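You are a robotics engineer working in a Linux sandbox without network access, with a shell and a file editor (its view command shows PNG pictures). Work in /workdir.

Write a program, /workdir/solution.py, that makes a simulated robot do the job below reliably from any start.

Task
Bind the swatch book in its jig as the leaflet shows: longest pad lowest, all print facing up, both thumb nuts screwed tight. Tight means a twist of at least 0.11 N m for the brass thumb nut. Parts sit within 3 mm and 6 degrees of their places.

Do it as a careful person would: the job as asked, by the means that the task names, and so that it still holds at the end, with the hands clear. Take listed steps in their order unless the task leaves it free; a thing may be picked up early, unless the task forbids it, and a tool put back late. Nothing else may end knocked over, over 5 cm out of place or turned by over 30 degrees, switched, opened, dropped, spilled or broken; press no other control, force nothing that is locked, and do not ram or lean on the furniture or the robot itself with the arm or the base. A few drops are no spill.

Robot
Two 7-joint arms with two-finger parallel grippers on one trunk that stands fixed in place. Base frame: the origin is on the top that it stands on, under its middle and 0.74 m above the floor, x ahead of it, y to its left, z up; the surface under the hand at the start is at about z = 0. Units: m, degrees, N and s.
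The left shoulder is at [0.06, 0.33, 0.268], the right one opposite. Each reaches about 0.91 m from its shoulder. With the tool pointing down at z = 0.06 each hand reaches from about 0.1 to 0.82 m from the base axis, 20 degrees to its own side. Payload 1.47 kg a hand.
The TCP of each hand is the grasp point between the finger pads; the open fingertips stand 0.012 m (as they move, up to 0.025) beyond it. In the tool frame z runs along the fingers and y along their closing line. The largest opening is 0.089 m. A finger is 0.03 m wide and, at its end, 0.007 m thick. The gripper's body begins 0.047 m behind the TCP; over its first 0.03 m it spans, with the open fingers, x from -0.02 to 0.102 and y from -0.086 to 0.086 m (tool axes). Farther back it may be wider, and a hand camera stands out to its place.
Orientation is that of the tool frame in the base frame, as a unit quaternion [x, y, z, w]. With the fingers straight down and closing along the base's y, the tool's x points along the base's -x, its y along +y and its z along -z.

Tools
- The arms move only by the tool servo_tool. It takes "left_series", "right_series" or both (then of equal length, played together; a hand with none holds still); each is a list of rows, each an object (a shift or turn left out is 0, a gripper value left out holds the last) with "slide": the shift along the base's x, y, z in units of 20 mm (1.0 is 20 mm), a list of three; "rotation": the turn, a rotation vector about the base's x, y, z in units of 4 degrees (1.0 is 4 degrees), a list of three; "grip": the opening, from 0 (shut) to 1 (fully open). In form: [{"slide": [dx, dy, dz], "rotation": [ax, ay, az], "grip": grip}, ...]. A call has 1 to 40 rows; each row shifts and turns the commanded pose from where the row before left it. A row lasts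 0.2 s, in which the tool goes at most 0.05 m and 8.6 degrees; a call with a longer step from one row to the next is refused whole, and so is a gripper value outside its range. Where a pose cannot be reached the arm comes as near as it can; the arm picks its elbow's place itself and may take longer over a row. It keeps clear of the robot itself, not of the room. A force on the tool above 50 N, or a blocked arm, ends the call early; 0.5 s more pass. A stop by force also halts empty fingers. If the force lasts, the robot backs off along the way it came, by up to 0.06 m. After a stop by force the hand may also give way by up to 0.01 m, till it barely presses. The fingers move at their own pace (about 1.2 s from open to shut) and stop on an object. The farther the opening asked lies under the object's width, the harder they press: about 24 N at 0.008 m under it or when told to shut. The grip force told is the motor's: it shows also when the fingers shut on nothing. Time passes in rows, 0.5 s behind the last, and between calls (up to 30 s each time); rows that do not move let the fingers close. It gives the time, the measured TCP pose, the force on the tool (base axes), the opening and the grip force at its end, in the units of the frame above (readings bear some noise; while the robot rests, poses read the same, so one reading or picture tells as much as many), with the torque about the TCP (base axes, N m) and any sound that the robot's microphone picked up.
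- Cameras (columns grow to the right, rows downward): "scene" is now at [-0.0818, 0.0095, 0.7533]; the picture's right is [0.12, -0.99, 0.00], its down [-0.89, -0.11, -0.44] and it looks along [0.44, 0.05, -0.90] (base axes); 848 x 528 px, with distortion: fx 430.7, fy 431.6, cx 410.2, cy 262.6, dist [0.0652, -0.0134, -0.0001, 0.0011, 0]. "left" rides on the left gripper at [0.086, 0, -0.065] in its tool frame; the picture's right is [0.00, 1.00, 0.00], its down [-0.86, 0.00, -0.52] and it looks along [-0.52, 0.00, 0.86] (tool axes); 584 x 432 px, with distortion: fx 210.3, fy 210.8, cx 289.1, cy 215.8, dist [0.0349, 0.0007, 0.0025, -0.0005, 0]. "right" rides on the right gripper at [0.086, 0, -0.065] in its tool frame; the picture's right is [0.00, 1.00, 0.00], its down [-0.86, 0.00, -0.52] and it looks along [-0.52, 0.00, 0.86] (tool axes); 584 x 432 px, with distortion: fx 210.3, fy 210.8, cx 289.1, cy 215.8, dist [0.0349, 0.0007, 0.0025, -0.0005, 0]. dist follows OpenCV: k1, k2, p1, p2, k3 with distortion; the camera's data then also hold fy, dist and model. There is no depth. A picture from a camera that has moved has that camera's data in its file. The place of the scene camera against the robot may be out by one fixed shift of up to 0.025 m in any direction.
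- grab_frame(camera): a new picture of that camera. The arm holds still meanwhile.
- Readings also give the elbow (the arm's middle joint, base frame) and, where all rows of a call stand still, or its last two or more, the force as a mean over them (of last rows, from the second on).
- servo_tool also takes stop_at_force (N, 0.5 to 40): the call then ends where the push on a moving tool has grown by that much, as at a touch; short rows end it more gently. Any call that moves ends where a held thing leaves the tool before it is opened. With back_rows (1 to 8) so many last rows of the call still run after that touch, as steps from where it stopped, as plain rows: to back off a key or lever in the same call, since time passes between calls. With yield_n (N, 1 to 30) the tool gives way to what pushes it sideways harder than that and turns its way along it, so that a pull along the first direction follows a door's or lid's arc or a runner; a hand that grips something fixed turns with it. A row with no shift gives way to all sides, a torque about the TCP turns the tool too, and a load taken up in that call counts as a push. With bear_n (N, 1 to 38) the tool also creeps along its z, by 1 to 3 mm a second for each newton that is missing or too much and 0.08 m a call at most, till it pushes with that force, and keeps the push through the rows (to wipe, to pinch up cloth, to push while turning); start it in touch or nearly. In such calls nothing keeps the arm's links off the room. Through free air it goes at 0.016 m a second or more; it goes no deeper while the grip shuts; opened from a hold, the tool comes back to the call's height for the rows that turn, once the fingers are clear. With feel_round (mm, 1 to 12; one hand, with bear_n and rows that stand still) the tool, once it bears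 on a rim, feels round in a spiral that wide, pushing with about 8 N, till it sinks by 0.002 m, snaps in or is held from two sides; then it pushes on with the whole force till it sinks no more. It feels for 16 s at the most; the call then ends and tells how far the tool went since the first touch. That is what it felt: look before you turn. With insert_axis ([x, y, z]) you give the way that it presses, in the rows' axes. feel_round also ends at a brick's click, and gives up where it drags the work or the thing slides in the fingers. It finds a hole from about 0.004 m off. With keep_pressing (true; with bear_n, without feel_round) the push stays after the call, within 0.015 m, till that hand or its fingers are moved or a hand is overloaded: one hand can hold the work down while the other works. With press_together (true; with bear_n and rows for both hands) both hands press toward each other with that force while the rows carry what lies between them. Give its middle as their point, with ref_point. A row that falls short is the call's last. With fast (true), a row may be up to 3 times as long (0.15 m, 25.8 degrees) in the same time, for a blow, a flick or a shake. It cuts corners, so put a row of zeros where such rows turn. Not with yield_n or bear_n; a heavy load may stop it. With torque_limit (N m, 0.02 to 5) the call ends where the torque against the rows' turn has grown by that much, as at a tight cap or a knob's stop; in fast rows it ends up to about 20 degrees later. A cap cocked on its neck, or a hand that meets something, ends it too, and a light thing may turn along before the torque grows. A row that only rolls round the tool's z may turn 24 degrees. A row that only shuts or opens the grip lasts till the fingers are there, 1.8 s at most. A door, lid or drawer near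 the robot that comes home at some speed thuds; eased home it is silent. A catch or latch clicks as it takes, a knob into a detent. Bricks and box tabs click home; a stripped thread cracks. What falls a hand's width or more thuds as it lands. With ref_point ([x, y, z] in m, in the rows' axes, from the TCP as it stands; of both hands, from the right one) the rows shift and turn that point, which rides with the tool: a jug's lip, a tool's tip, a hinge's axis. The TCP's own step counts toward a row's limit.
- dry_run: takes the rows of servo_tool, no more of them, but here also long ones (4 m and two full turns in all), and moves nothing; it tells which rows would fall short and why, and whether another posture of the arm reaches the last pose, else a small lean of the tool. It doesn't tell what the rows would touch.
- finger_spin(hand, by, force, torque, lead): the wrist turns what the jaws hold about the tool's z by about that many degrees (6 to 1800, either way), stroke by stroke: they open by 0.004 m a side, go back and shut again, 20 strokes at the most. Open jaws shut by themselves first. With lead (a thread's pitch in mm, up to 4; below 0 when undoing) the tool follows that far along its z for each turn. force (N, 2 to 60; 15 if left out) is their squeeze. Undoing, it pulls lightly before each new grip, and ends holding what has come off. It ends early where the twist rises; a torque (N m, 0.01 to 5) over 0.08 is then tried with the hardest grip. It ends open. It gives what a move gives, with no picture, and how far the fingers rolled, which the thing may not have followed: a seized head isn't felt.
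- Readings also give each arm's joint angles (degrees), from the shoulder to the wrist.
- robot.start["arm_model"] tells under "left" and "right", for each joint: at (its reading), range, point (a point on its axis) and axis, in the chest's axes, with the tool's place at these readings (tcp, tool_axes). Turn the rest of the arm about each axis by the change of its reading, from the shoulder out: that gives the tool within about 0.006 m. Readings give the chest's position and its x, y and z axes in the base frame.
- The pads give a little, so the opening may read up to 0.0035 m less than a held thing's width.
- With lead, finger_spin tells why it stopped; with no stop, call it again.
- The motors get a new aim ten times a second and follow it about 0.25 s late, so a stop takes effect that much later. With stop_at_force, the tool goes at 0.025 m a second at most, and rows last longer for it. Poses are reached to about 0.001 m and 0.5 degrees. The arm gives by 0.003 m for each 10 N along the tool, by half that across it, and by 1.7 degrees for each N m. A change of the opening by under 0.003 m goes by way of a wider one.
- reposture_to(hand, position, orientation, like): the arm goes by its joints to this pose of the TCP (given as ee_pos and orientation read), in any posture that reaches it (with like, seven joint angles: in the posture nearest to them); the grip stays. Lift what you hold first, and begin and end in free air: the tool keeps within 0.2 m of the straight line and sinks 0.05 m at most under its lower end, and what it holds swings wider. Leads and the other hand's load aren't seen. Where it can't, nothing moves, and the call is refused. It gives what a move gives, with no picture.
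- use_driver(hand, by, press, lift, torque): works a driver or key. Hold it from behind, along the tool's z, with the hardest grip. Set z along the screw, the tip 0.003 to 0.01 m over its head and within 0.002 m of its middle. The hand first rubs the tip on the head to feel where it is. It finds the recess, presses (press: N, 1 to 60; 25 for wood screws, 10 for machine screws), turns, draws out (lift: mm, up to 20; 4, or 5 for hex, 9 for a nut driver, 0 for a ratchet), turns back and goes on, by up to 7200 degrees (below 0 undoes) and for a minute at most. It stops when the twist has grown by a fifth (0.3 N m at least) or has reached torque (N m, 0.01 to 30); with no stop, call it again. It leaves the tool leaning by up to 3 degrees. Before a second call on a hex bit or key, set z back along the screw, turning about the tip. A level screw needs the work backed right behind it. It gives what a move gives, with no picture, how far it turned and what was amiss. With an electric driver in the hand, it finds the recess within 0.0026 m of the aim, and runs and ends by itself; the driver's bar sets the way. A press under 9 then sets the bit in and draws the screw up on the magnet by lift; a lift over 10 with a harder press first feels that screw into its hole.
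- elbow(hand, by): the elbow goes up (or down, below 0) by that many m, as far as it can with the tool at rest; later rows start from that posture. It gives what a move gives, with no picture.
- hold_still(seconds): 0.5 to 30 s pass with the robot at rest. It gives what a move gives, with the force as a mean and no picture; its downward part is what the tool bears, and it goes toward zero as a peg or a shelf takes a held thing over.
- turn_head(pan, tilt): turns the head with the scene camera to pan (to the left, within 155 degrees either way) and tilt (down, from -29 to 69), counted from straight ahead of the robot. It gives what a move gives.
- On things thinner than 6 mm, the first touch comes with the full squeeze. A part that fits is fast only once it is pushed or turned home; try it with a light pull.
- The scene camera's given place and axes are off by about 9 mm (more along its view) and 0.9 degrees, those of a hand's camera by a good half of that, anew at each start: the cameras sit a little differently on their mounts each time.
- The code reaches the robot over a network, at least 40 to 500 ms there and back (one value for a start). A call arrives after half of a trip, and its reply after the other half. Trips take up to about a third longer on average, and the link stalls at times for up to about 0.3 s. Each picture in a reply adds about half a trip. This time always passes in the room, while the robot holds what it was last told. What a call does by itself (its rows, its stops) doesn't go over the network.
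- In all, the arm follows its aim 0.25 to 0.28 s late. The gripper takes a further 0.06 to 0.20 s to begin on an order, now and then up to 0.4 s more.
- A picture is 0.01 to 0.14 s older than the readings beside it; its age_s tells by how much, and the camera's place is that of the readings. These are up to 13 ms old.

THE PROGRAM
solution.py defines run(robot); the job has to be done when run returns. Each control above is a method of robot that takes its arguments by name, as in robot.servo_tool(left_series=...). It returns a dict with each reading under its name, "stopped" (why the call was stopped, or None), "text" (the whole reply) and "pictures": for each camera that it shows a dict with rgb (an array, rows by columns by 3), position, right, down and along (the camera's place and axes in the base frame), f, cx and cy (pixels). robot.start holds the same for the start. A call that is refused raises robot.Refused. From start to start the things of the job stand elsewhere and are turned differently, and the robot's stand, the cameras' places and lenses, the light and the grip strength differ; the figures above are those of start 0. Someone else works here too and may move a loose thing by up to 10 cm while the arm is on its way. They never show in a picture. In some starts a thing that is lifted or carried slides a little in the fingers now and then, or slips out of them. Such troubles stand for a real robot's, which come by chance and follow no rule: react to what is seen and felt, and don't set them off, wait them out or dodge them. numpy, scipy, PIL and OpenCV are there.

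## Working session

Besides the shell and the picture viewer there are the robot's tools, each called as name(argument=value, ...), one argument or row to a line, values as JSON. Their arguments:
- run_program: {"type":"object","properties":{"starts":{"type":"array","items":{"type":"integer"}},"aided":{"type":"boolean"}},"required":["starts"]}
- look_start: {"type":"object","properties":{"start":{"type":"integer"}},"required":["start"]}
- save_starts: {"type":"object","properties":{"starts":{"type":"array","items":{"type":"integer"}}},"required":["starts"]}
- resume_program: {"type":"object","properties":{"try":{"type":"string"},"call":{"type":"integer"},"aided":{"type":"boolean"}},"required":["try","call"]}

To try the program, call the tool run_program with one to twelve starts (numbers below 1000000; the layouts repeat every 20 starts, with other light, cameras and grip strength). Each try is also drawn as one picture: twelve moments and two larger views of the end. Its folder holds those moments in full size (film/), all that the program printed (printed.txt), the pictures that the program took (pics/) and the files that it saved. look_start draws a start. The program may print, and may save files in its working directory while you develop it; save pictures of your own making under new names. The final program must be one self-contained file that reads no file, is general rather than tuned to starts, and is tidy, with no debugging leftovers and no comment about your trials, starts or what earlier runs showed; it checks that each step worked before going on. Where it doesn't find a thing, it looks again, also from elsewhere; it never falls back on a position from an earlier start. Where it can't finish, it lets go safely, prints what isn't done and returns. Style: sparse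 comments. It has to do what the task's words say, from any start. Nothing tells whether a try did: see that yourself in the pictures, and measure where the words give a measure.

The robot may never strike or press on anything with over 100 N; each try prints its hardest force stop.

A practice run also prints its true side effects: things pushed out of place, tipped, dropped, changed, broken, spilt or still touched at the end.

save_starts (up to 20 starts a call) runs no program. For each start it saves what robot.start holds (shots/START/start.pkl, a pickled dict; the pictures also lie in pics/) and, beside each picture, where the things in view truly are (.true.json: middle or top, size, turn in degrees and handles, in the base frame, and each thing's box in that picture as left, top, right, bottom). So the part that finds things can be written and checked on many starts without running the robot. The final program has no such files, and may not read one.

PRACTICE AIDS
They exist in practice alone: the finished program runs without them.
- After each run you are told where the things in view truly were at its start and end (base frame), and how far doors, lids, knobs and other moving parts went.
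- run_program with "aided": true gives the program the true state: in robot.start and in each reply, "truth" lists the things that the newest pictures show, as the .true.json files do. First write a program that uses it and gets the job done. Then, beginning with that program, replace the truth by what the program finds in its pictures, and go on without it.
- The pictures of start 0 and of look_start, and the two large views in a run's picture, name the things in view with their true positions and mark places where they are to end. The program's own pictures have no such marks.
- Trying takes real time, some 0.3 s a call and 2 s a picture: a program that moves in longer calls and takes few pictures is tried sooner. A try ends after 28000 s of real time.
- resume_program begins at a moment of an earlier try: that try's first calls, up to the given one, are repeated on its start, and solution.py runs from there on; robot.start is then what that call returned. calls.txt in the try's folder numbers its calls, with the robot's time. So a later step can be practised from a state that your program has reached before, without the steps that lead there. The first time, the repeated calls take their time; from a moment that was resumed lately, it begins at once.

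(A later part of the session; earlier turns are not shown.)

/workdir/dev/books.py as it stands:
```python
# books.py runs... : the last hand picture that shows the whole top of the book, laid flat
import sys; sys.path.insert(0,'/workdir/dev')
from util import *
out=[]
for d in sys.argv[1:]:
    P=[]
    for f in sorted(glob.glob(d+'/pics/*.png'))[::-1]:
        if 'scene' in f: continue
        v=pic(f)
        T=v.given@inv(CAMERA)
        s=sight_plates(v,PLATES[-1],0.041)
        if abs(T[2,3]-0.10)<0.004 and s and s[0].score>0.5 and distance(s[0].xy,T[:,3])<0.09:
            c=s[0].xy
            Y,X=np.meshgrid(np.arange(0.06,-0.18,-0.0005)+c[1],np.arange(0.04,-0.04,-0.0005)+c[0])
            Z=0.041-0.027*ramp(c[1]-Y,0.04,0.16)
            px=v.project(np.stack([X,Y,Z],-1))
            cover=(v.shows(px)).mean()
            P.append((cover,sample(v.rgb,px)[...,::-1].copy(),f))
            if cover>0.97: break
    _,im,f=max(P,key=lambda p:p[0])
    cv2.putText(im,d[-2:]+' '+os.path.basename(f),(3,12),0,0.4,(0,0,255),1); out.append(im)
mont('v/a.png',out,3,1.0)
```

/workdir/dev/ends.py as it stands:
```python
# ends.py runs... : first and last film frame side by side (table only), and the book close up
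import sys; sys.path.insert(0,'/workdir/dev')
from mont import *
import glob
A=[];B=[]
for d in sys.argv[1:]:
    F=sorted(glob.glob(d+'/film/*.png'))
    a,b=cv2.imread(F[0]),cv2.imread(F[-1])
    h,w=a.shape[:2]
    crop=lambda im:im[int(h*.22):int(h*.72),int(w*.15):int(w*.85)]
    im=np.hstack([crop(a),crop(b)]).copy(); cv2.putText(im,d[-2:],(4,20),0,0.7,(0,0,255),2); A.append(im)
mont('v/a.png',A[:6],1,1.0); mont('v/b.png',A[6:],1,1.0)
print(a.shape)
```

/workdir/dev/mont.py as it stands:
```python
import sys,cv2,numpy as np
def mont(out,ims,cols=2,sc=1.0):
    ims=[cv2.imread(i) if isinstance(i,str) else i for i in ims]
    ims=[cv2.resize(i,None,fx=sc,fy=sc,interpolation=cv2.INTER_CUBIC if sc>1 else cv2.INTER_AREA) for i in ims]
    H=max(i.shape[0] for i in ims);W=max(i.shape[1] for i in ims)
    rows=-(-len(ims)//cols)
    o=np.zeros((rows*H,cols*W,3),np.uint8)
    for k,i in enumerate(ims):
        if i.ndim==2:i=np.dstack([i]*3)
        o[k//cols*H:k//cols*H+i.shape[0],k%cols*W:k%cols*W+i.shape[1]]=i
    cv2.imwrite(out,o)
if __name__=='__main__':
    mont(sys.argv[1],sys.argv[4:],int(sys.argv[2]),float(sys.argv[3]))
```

run_program(
  starts=[96,97,98,99,100,101,102,103,104,105,106,114],
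)

```text
start 96: the program ran to its end; ended at 951 s after 339 calls; force stops 0; side effects: none; picture: runs/062_start96/film.png
truly, at the start (base frame, m): purple card pad middle [0.361, -0.387, 0.014], turned -86.0 degrees; blue card pad middle [0.396, 0.219, 0.014], turned -78.0 degrees; green card pad middle [0.22, 0.181, 0.014], turned -78.0 degrees; yellow card pad middle [0.451, -0.381, 0.014], turned -86.0 degrees; orange card pad middle [0.308, 0.2, 0.014], turned -78.0 degrees; pink card pad middle [0.272, -0.394, 0.014], turned -86.0 degrees; front cover middle [0.442, -0.075, 0.014], turned -118.0 degrees; brass thumb nut middle [0.124, -0.008, 0.007], turned -81.0 degrees; brass thumb nut middle [0.409, -0.2, 0.007], turned 115.0 degrees; card rest middle [0.361, -0.387, 0.006], turned -86.0 degrees; card rest middle [0.308, 0.2, 0.006], turned -78.0 degrees; leaflet middle [0.63, -0.209, 0.133], turned -85.0 degrees; cover rest middle [0.442, -0.075, 0.006], turned -118.0 degrees; back cover middle [0.31, -0.08, 0.028], turned -90.0 degrees; binding post carton middle [0.68, -0.51, 0.025], turned -95.0 degrees; cover board carton middle [0.7, 0.36, 0.045], turned -88.0 degrees
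truly, at the end (base frame, m): purple card pad middle [0.31, -0.076, 0.013], turned -90.0 degrees; blue card pad middle [0.31, -0.066, 0.018], turned -90.0 degrees; green card pad middle [0.31, -0.057, 0.022], turned -90.0 degrees; yellow card pad middle [0.31, -0.047, 0.027], turned -90.0 degrees; orange card pad middle [0.31, -0.038, 0.031], turned -90.0 degrees; pink card pad middle [0.311, -0.028, 0.036], turned -90.0 degrees; front cover middle [0.31, -0.019, 0.039], turned -90.0 degrees; brass thumb nut middle [0.292, 0.009, 0.047], turned 71.0 degrees; brass thumb nut middle [0.33, 0.009, 0.047], turned 84.0 degrees; card rest middle [0.361, -0.387, 0.006], turned -86.0 degrees
The swatch book is bound and both thumb nuts are tight.

start 97: the program ran to its end; ended at 994 s after 448 calls; force stops 0; side effects: none; picture: runs/062_start97/film.png
truly, at the start (base frame, m): purple card pad middle [0.285, -0.298, 0.014], turned -97.0 degrees; blue card pad middle [0.478, 0.273, 0.014], turned -110.0 degrees; green card pad middle [0.309, 0.336, 0.014], turned -110.0 degrees; yellow card pad middle [0.374, -0.309, 0.014], turned -97.0 degrees; orange card pad middle [0.394, 0.304, 0.014], turned -110.0 degrees; pink card pad middle [0.195, -0.287, 0.014], turned -97.0 degrees; front cover middle [0.466, 0.012, 0.014], turned -75.0 degrees; brass thumb nut middle [0.164, 0.162, 0.007], turned 98.0 degrees; brass thumb nut middle [0.476, 0.126, 0.007], turned 139.0 degrees; card rest middle [0.394, 0.304, 0.006], turned -110.0 degrees; leaflet middle [0.65, -0.013, 0.133], turned -90.0 degrees; cover rest middle [0.466, 0.012, 0.006], turned -75.0 degrees; back cover middle [0.31, 0.02, 0.028], turned -90.0 degrees; cover board carton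 middle [0.7, 0.46, 0.045], turned -88.0 degrees; card rest middle [0.285, -0.298, 0.006], turned -97.0 degrees
truly, at the end (base frame, m): purple card pad middle [0.312, 0.024, 0.013], turned -89.0 degrees; blue card pad middle [0.312, 0.033, 0.018], turned -89.0 degrees; green card pad middle [0.312, 0.043, 0.022], turned -89.0 degrees; yellow card pad middle [0.312, 0.052, 0.027], turned -89.0 degrees; orange card pad middle [0.312, 0.062, 0.031], turned -89.0 degrees; pink card pad middle [0.311, 0.071, 0.036], turned -89.0 degrees; front cover middle [0.311, 0.081, 0.039], turned -89.0 degrees; brass thumb nut middle [0.292, 0.109, 0.047], turned 162.0 degrees; brass thumb nut middle [0.33, 0.109, 0.047], turned -62.0 degrees
Setback: the blue pad slipped out of the fingers
Setback: the blue pad sits badly in the fingers
Setback: the thumb nut slipped out of the fingers
Setback: the thumb nut slipped out of the fingers
The swatch book is bound and both thumb nuts are tight.

start 98: the program ran to its end; ended at 1068 s after 392 calls; force stops 0; side effects: none; picture: runs/062_start98/film.png
truly, at the start (base frame, m): purple card pad middle [0.254, -0.351, 0.014], turned -88.0 degrees; blue card pad middle [0.369, 0.304, 0.014], turned -86.0 degrees; green card pad middle [0.189, 0.29, 0.014], turned -86.0 degrees; yellow card pad middle [0.344, -0.348, 0.014], turned -88.0 degrees; orange card pad middle [0.279, 0.297, 0.014], turned -86.0 degrees; pink card pad middle [0.164, -0.355, 0.014], turned -88.0 degrees; front cover middle [0.437, -0.044, 0.014], turned -58.0 degrees; brass thumb nut middle [0.189, -0.051, 0.007], turned 110.0 degrees; brass thumb nut middle [0.55, 0.178, 0.007], turned 166.0 degrees; card rest middle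 [0.279, 0.297, 0.006], turned -86.0 degrees; back cover middle [0.31, -0.03, 0.028], turned -90.0 degrees; cover rest middle [0.437, -0.044, 0.006], turned -58.0 degrees; leaflet middle [0.647, -0.12, 0.133], turned -93.0 degrees; cover board carton middle [0.7, 0.41, 0.045], turned -88.0 degrees; card rest middle [0.254, -0.351, 0.006], turned -88.0 degrees
truly, at the end (base frame, m): purple card pad middle [0.31, -0.026, 0.013], turned -90.0 degrees; blue card pad middle [0.31, -0.017, 0.018], turned -90.0 degrees; green card pad middle [0.31, -0.008, 0.022], turned -90.0 degrees; yellow card pad middle [0.311, 0.002, 0.027], turned -90.0 degrees; orange card pad middle [0.311, 0.011, 0.031], turned -90.0 degrees; pink card pad middle [0.311, 0.021, 0.036], turned -90.0 degrees; front cover middle [0.311, 0.031, 0.039], turned -90.0 degrees; brass thumb nut middle [0.329, 0.059, 0.047], turned -176.0 degrees; brass thumb nut middle [0.291, 0.059, 0.047], turned 34.0 degrees; card rest middle [0.254, -0.352, 0.006], turned -88.0 degrees
Setback: the purple pad slipped out of the fingers
The swatch book is bound and both thumb nuts are tight.

start 99: the program ran to its end; ended at 799 s after 318 calls; force stops 0; side effects: none; picture: runs/062_start99/film.png
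truly, at the start (base frame, m): purple card pad middle [0.319, -0.344, 0.014], turned -57.0 degrees; blue card pad middle [0.445, 0.267, 0.014], turned -108.0 degrees; green card pad middle [0.274, 0.323, 0.014], turned -108.0 degrees; yellow card pad middle [0.395, -0.295, 0.014], turned -57.0 degrees; orange card pad middle [0.359, 0.295, 0.014], turned -108.0 degrees; pink card pad middle [0.244, -0.393, 0.014], turned -57.0 degrees; front cover middle [0.457, -0.12, 0.014], turned -108.0 degrees; brass thumb nut middle [0.619, 0.231, 0.007], turned -20.0 degrees; brass thumb nut middle [0.404, 0.001, 0.007], turned 170.0 degrees; leaflet middle [0.615, -0.13, 0.133], turned -90.0 degrees; cover rest middle [0.457, -0.12, 0.006], turned -108.0 degrees; card rest middle [0.359, 0.295, 0.006], turned -108.0 degrees; back cover middle [0.31, -0.03, 0.028], turned -90.0 degrees; cover board carton middle [0.7, 0.41, 0.045], turned -88.0 degrees; card rest middle [0.319, -0.344, 0.006], turned -57.0 degrees
truly, at the end (base frame, m): purple card pad middle [0.311, -0.027, 0.013], turned -90.0 degrees; blue card pad middle [0.311, -0.017, 0.018], turned -90.0 degrees; green card pad middle [0.311, -0.008, 0.022], turned -90.0 degrees; yellow card pad middle [0.311, 0.002, 0.027], turned -90.0 degrees; orange card pad middle [0.311, 0.011, 0.031], turned -90.0 degrees; pink card pad middle [0.311, 0.021, 0.036], turned -90.0 degrees; front cover middle [0.311, 0.03, 0.039], turned -90.0 degrees; brass thumb nut middle [0.292, 0.059, 0.047], turned 167.0 degrees; brass thumb nut middle [0.33, 0.059, 0.047], turned 31.0 degrees; card rest middle [0.319, -0.344, 0.006], turned -57.0 degrees
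The swatch book is bound and both thumb nuts are tight.

start 100: the program ran to its end; ended at 832 s after 322 calls; force stops 0; side effects: none; picture: runs/062_start100/film.png
truly, at the start (base frame, m): purple card pad middle [0.244, -0.213, 0.014], turned -71.0 degrees; blue card pad middle [0.421, 0.391, 0.014], turned -99.0 degrees; green card pad middle [0.243, 0.421, 0.014], turned -99.0 degrees; yellow card pad middle [0.329, -0.184, 0.014], turned -71.0 degrees; orange card pad middle [0.332, 0.406, 0.014], turned -99.0 degrees; pink card pad middle [0.159, -0.243, 0.014], turned -71.0 degrees; front cover middle [0.428, 0.13, 0.014], turned -90.0 degrees; brass thumb nut middle [0.304, 0.303, 0.007], turned -125.0 degrees; brass thumb nut middle [0.464, -0.026, 0.007], turned -40.0 degrees; card rest middle [0.332, 0.406, 0.006], turned -99.0 degrees; leaflet middle [0.663, 0.054, 0.133], turned -87.0 degrees; cover board carton middle [0.7, 0.51, 0.045], turned -88.0 degrees; cover rest middle [0.428, 0.13, 0.006], turned -90.0 degrees; back cover middle [0.31, 0.07, 0.028], turned -90.0 degrees
truly, at the end (base frame, m): purple card pad middle [0.31, 0.073, 0.013], turned -90.0 degrees; blue card pad middle [0.31, 0.083, 0.018], turned -90.0 degrees; green card pad middle [0.31, 0.092, 0.022], turned -90.0 degrees; yellow card pad middle [0.311, 0.102, 0.027], turned -90.0 degrees; orange card pad middle [0.311, 0.111, 0.031], turned -90.0 degrees; pink card pad middle [0.311, 0.12, 0.036], turned -90.0 degrees; front cover middle [0.311, 0.13, 0.039], turned -90.0 degrees; brass thumb nut middle [0.33, 0.159, 0.047], turned -65.0 degrees; brass thumb nut middle [0.292, 0.159, 0.047], turned -94.0 degrees; card rest middle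 [0.332, 0.406, 0.006], turned -99.0 degrees
The swatch book is bound and both thumb nuts are tight.

start 101: the program ran to its end; ended at 998 s after 375 calls; force stops 0; side effects: none; picture: runs/062_start101/film.png
truly, at the start (base frame, m): purple card pad middle [0.295, -0.314, 0.014], turned -100.0 degrees; blue card pad middle [0.37, 0.271, 0.014], turned -99.0 degrees; green card pad middle [0.192, 0.298, 0.014], turned -99.0 degrees; yellow card pad middle [0.384, -0.329, 0.014], turned -100.0 degrees; orange card pad middle [0.281, 0.285, 0.014], turned -99.0 degrees; pink card pad middle [0.206, -0.299, 0.014], turned -100.0 degrees; front cover middle [0.404, -0.02, 0.014], turned -116.0 degrees; brass thumb nut middle [0.192, 0.039, 0.007], turned 143.0 degrees; brass thumb nut middle [0.36, 0.439, 0.007], turned 137.0 degrees; leaflet middle [0.6, -0.038, 0.133], turned -88.0 degrees; cover rest middle [0.404, -0.02, 0.006], turned -116.0 degrees; card rest middle [0.281, 0.285, 0.006], turned -99.0 degrees; cover board carton middle [0.65, 0.46, 0.045], turned -88.0 degrees; back cover middle [0.26, 0.02, 0.028], turned -90.0 degrees
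truly, at the end (base frame, m): purple card pad middle [0.261, 0.023, 0.013], turned -90.0 degrees; blue card pad middle [0.261, 0.033, 0.018], turned -90.0 degrees; green card pad middle [0.261, 0.042, 0.022], turned -90.0 degrees; yellow card pad middle [0.261, 0.052, 0.027], turned -90.0 degrees; orange card pad middle [0.261, 0.062, 0.031], turned -90.0 degrees; pink card pad middle [0.261, 0.071, 0.036], turned -90.0 degrees; front cover middle [0.261, 0.081, 0.039], turned -90.0 degrees; brass thumb nut middle [0.241, 0.109, 0.047], turned -149.0 degrees; brass thumb nut middle [0.279, 0.109, 0.047], turned 139.0 degrees
The swatch book is bound and both thumb nuts are tight.

start 102: the program ran to its end; ended at 799 s after 348 calls; force stops 0; side effects: none; picture: runs/062_start102/film.png
truly, at the start (base frame, m): purple card pad middle [0.355, -0.357, 0.014], turned -119.0 degrees; blue card pad middle [0.453, 0.114, 0.014], turned -118.0 degrees; green card pad middle [0.295, 0.199, 0.014], turned -118.0 degrees; yellow card pad middle [0.433, -0.401, 0.014], turned -119.0 degrees; orange card pad middle [0.374, 0.156, 0.014], turned -118.0 degrees; pink card pad middle [0.276, -0.313, 0.014], turned -119.0 degrees; front cover middle [0.46, -0.109, 0.014], turned -60.0 degrees; brass thumb nut middle [0.186, 0.012, 0.007], turned -76.0 degrees; brass thumb nut middle [0.152, -0.099, 0.007], turned 150.0 degrees; card rest middle [0.374, 0.156, 0.006], turned -118.0 degrees; card rest middle [0.355, -0.357, 0.006], turned -119.0 degrees; cover rest middle [0.46, -0.109, 0.006], turned -60.0 degrees; leaflet middle [0.662, -0.17, 0.133], turned -89.0 degrees; back cover middle [0.31, -0.08, 0.028], turned -90.0 degrees; cover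 board carton middle [0.7, 0.36, 0.045], turned -88.0 degrees
truly, at the end (base frame, m): purple card pad middle [0.311, -0.077, 0.013], turned -90.0 degrees; blue card pad middle [0.311, -0.067, 0.018], turned -90.0 degrees; green card pad middle [0.311, -0.057, 0.022], turned -90.0 degrees; yellow card pad middle [0.311, -0.048, 0.027], turned -90.0 degrees; orange card pad middle [0.311, -0.039, 0.031], turned -90.0 degrees; pink card pad middle [0.311, -0.029, 0.036], turned -90.0 degrees; front cover middle [0.311, -0.019, 0.039], turned -90.0 degrees; brass thumb nut middle [0.329, 0.009, 0.047], turned -3.0 degrees; brass thumb nut middle [0.291, 0.009, 0.047], turned -38.0 degrees; card rest middle [0.355, -0.357, 0.006], turned -119.0 degrees
Setback: the purple pad slipped out of the fingers
Setback: the orange pad slipped out of the fingers
The swatch book is bound and both thumb nuts are tight.

start 103: the program ran to its end; ended at 834 s after 336 calls; force stops 0; side effects: none; picture: runs/062_start103/film.png
truly, at the start (base frame, m): purple card pad middle [0.245, -0.181, 0.014], turned -89.0 degrees; blue card pad middle [0.376, 0.302, 0.014], turned -93.0 degrees; green card pad middle [0.196, 0.31, 0.014], turned -93.0 degrees; yellow card pad middle [0.335, -0.18, 0.014], turned -89.0 degrees; orange card pad middle [0.286, 0.306, 0.014], turned -93.0 degrees; pink card pad middle [0.155, -0.181, 0.014], turned -89.0 degrees; front cover middle [0.467, -0.01, 0.014], turned -64.0 degrees; brass thumb nut middle [0.438, 0.09, 0.007], turned -78.0 degrees; brass thumb nut middle [0.502, 0.127, 0.007], turned -31.0 degrees; cover rest middle [0.467, -0.01, 0.006], turned -64.0 degrees; card rest middle [0.286, 0.306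, 0.006], turned -93.0 degrees; leaflet middle [0.668, 0.147, 0.133], turned -90.0 degrees; back cover middle [0.31, 0.07, 0.028], turned -90.0 degrees; cover board carton middle [0.7, 0.51, 0.045], turned -88.0 degrees; card rest middle [0.245, -0.181, 0.006], turned -89.0 degrees
truly, at the end (base frame, m): purple card pad middle [0.311, 0.073, 0.013], turned -90.0 degrees; blue card pad middle [0.31, 0.083, 0.018], turned -90.0 degrees; green card pad middle [0.31, 0.092, 0.022], turned -90.0 degrees; yellow card pad middle [0.31, 0.101, 0.027], turned -90.0 degrees; orange card pad middle [0.31, 0.112, 0.031], turned -90.0 degrees; pink card pad middle [0.31, 0.121, 0.036], turned -90.0 degrees; front cover middle [0.311, 0.131, 0.039], turned -90.0 degrees; brass thumb nut middle [0.291, 0.159, 0.047], turned 105.0 degrees; brass thumb nut middle [0.329, 0.159, 0.047], turned -173.0 degrees
The swatch book is bound and both thumb nuts are tight.

start 104: the program ran to its end; ended at 849 s after 373 calls; force stops 0; side effects: none; picture: runs/062_start104/film.png
truly, at the start (base frame, m): purple card pad middle [0.419, -0.298, 0.014], turned -77.0 degrees; blue card pad middle [0.365, 0.282, 0.014], turned -118.0 degrees; green card pad middle [0.206, 0.367, 0.014], turned -118.0 degrees; yellow card pad middle [0.507, -0.278, 0.014], turned -77.0 degrees; orange card pad middle [0.285, 0.325, 0.014], turned -118.0 degrees; pink card pad middle [0.332, -0.318, 0.014], turned -77.0 degrees; front cover middle [0.439, -0.03, 0.014], turned -111.0 degrees; brass thumb nut middle [0.512, -0.004, 0.007], turned 134.0 degrees; brass thumb nut middle [0.499, 0.123, 0.007], turned -41.0 degrees; cover rest middle [0.439, -0.03, 0.006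], turned -111.0 degrees; back cover middle [0.31, 0.02, 0.028], turned -90.0 degrees; leaflet middle [0.655, 0.034, 0.133], turned -90.0 degrees; card rest middle [0.285, 0.325, 0.006], turned -118.0 degrees; card rest middle [0.419, -0.298, 0.006], turned -77.0 degrees
truly, at the end (base frame, m): purple card pad middle [0.31, 0.023, 0.013], turned -90.0 degrees; blue card pad middle [0.31, 0.033, 0.018], turned -90.0 degrees; green card pad middle [0.31, 0.042, 0.022], turned -90.0 degrees; yellow card pad middle [0.31, 0.052, 0.027], turned -90.0 degrees; orange card pad middle [0.31, 0.061, 0.031], turned -90.0 degrees; pink card pad middle [0.31, 0.07, 0.036], turned -90.0 degrees; front cover middle [0.31, 0.081, 0.039], turned -90.0 degrees; brass thumb nut middle [0.291, 0.109, 0.047], turned -5.0 degrees; brass thumb nut middle [0.329, 0.109, 0.047], turned 177.0 degrees
Setback: the purple pad slipped out of the fingers
Setback: the blue pad slipped out of the fingers
The swatch book is bound and both thumb nuts are tight.

start 105: the program ran to its end; ended at 825 s after 342 calls; force stops 0; side effects: none; picture: runs/062_start105/film.png
truly, at the start (base frame, m): purple card pad middle [0.451, -0.236, 0.014], turned -94.0 degrees; blue card pad middle [0.374, 0.371, 0.014], turned -78.0 degrees; green card pad middle [0.198, 0.334, 0.014], turned -78.0 degrees; yellow card pad middle [0.541, -0.242, 0.014], turned -94.0 degrees; orange card pad middle [0.286, 0.352, 0.014], turned -78.0 degrees; pink card pad middle [0.361, -0.23, 0.014], turned -94.0 degrees; front cover middle [0.468, 0.022, 0.014], turned -97.0 degrees; brass thumb nut middle [0.328, -0.13, 0.007], turned 130.0 degrees; brass thumb nut middle [0.38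, -0.042, 0.007], turned 151.0 degrees; card rest middle [0.286, 0.352, 0.006], turned -78.0 degrees; cover rest middle [0.468, 0.022, 0.006], turned -97.0 degrees; back cover middle [0.31, 0.07, 0.028], turned -90.0 degrees; card rest middle [0.451, -0.236, 0.006], turned -94.0 degrees; leaflet middle [0.645, 0.106, 0.133], turned -96.0 degrees; cover board carton middle [0.7, 0.51, 0.045], turned -88.0 degrees
truly, at the end (base frame, m): purple card pad middle [0.312, 0.074, 0.013], turned -90.0 degrees; blue card pad middle [0.312, 0.083, 0.018], turned -89.0 degrees; green card pad middle [0.312, 0.093, 0.022], turned -89.0 degrees; yellow card pad middle [0.312, 0.102, 0.027], turned -89.0 degrees; orange card pad middle [0.312, 0.111, 0.031], turned -89.0 degrees; pink card pad middle [0.312, 0.121, 0.036], turned -89.0 degrees; front cover middle [0.311, 0.131, 0.039], turned -89.0 degrees; brass thumb nut middle [0.33, 0.159, 0.047], turned -166.0 degrees; brass thumb nut middle [0.292, 0.159, 0.047], turned 35.0 degrees; card rest middle [0.286, 0.352, 0.006], turned -78.0 degrees
The swatch book is bound and both thumb nuts are tight.

start 106: the program ran to its end; ended at 891 s after 315 calls; force stops 0; side effects: none; picture: runs/062_start106/film.png
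truly, at the start (base frame, m): purple card pad middle [0.315, -0.461, 0.014], turned -77.0 degrees; blue card pad middle [0.333, 0.181, 0.014], turned -76.0 degrees; green card pad middle [0.158, 0.136, 0.014], turned -76.0 degrees; yellow card pad middle [0.403, -0.441, 0.014], turned -77.0 degrees; orange card pad middle [0.246, 0.159, 0.014], turned -76.0 degrees; front cover middle [0.421, -0.138, 0.014], turned -103.0 degrees; brass thumb nut middle [0.233, -0.038, 0.007], turned 166.0 degrees; brass thumb nut middle [0.181, -0.217, 0.007], turned -143.0 degrees; cover rest middle [0.421, -0.138, 0.006], turned -103.0 degrees; card rest middle [0.315, -0.461, 0.006], turned -77.0 degrees; back cover middle [0.31, -0.13, 0.028], turned -90.0 degrees; leaflet middle [0.634, -0.23, 0.133], turned -98.0 degrees; binding post carton middle [0.68, -0.56, 0.025], turned -95.0 degrees; card rest middle [0.246, 0.159, 0.006], turned -76.0 degrees
truly, at the end (base frame, m): purple card pad middle [0.31, -0.126, 0.013], turned -90.0 degrees; blue card pad middle [0.31, -0.118, 0.018], turned -90.0 degrees; green card pad middle [0.31, -0.108, 0.022], turned -90.0 degrees; yellow card pad middle [0.31, -0.098, 0.027], turned -90.0 degrees; orange card pad middle [0.31, -0.088, 0.031], turned -90.0 degrees; pink card pad middle [0.31, -0.079, 0.036], turned -90.0 degrees; front cover middle [0.31, -0.07, 0.039], turned -89.0 degrees; brass thumb nut middle [0.329, -0.041, 0.047], turned -125.0 degrees; brass thumb nut middle [0.291, -0.041, 0.047], turned -164.0 degrees; card rest middle [0.315, -0.461, 0.006], turned -77.0 degrees
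The swatch book is bound and both thumb nuts are tight.

start 114: the program ran to its end; ended at 887 s after 357 calls; force stops 0; side effects: none; picture: runs/062_start114/film.png
truly, at the start (base frame, m): purple card pad middle [0.233, -0.542, 0.014], turned -118.0 degrees; blue card pad middle [0.36, 0.033, 0.014], turned -112.0 degrees; green card pad middle [0.193, 0.1, 0.014], turned -112.0 degrees; yellow card pad middle [0.312, -0.585, 0.014], turned -118.0 degrees; orange card pad middle [0.276, 0.066, 0.014], turned -112.0 degrees; pink card pad middle [0.154, -0.5, 0.014], turned -118.0 degrees; front cover middle [0.471, -0.26, 0.014], turned -91.0 degrees; brass thumb nut middle [0.457, -0.173, 0.007], turned -98.0 degrees; brass thumb nut middle [0.389, -0.155, 0.007], turned 131.0 degrees; leaflet middle [0.636, -0.261, 0.133], turned -91.0 degrees; cover rest middle [0.471, -0.26, 0.006], turned -91.0 degrees; back cover middle [0.31, -0.23, 0.028], turned -90.0 degrees; card rest middle [0.276, 0.066, 0.006], turned -112.0 degrees; card rest middle [0.233, -0.542, 0.006], turned -118.0 degrees; cover board carton middle [0.7, 0.21, 0.045], turned -88.0 degrees
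truly, at the end (base frame, m): purple card pad middle [0.31, -0.227, 0.013], turned -90.0 degrees; blue card pad middle [0.31, -0.218, 0.018], turned -90.0 degrees; green card pad middle [0.31, -0.208, 0.022], turned -90.0 degrees; yellow card pad middle [0.311, -0.198, 0.027], turned -90.0 degrees; orange card pad middle [0.311, -0.189, 0.031], turned -90.0 degrees; pink card pad middle [0.311, -0.179, 0.036], turned -90.0 degrees; front cover middle [0.311, -0.17, 0.039], turned -90.0 degrees; brass thumb nut middle [0.292, -0.141, 0.047], turned -178.0 degrees; brass thumb nut middle [0.33, -0.141, 0.047], turned 42.0 degrees; card rest middle [0.233, -0.542, 0.006], turned -118.0 degrees
Setback: the thumb nut has moved
Setback: the thumb nut slipped out of the fingers
The swatch book is bound and both thumb nuts are tight.
```

```bash
cd /workdir && python3 dev/ends.py runs/062_* >/dev/null && python3 dev/mont.py v/c.png 2 0.85 v/a.png v/b.png && python3 dev/books.py runs/062_* | tail -2; python3 dev/mont.py v/d.png 1 0.9 v/a.png; cmp solution.py dev/final_c.py && cmp solution.py runs/062_start114/solution.py && echo same; for d in runs/062_*; do echo -n "$(basename $d):$(grep -c slipped $d/printed.txt) "; done
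```

```text
same
062_start100:0 062_start101:0 062_start102:2 062_start103:0 062_start104:2 062_start105:0 062_start106:0 062_start114:1 062_start96:0 062_start97:3 062_start98:1 062_start99:0 
```

View /workdir/v/c.png

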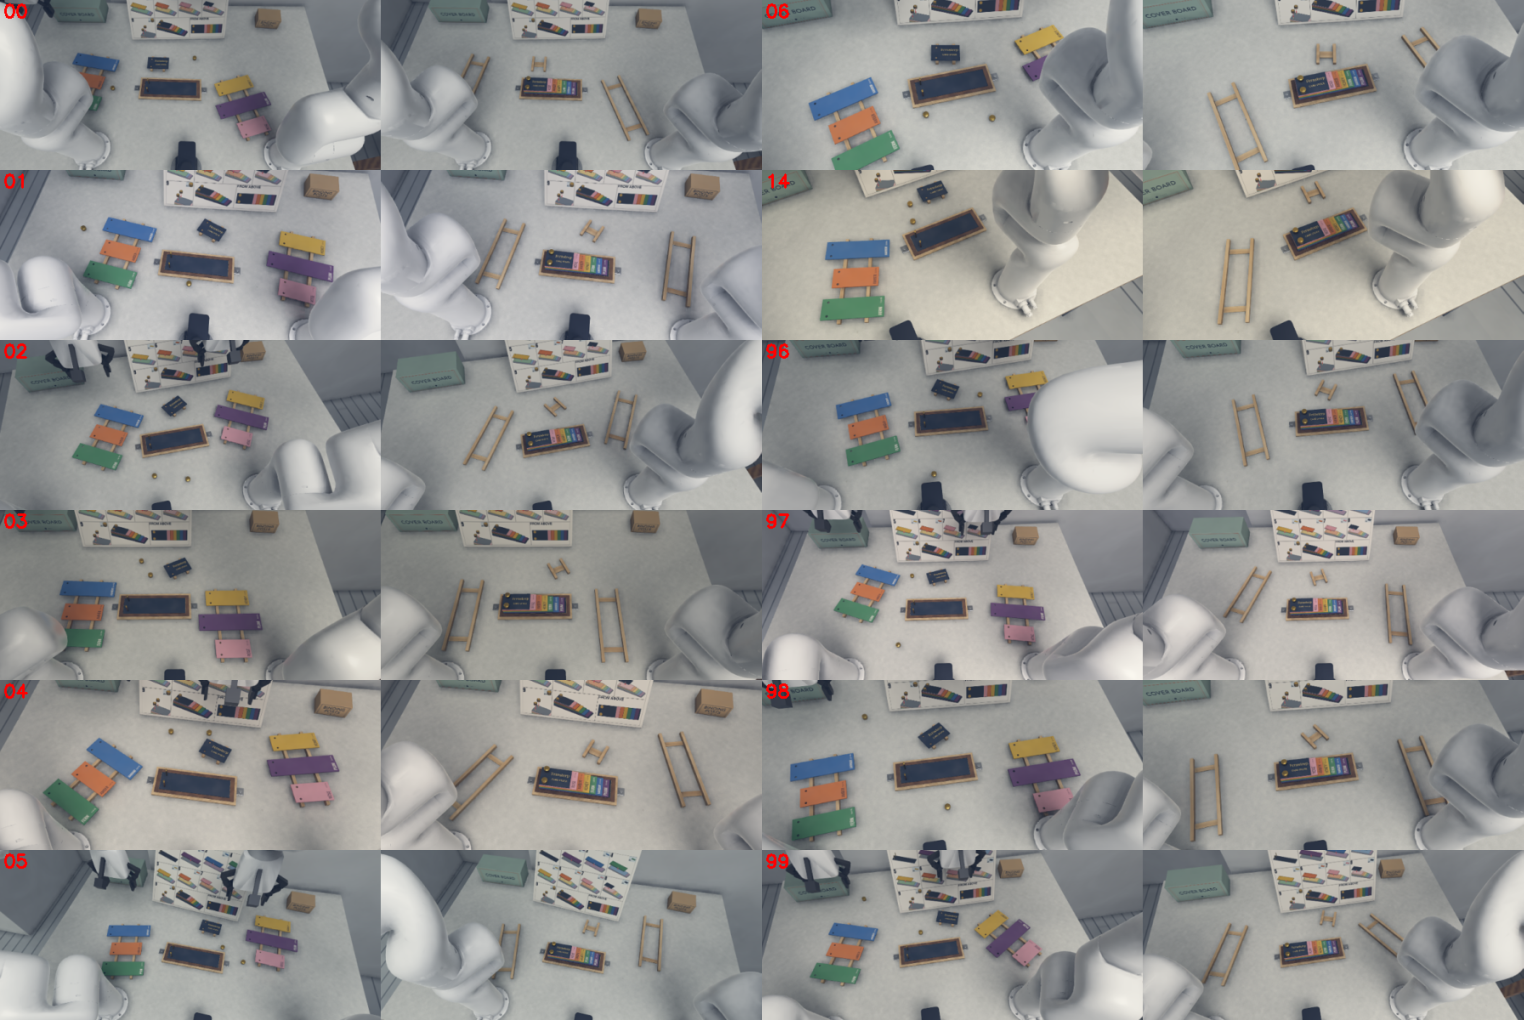

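View /workdir/v/d.png

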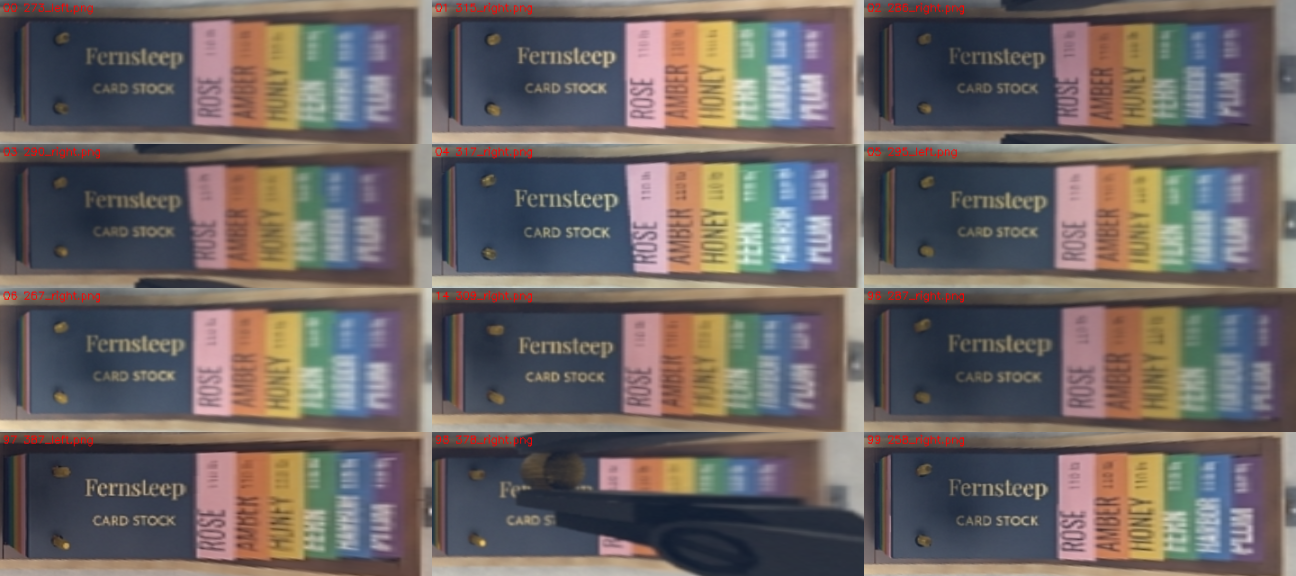

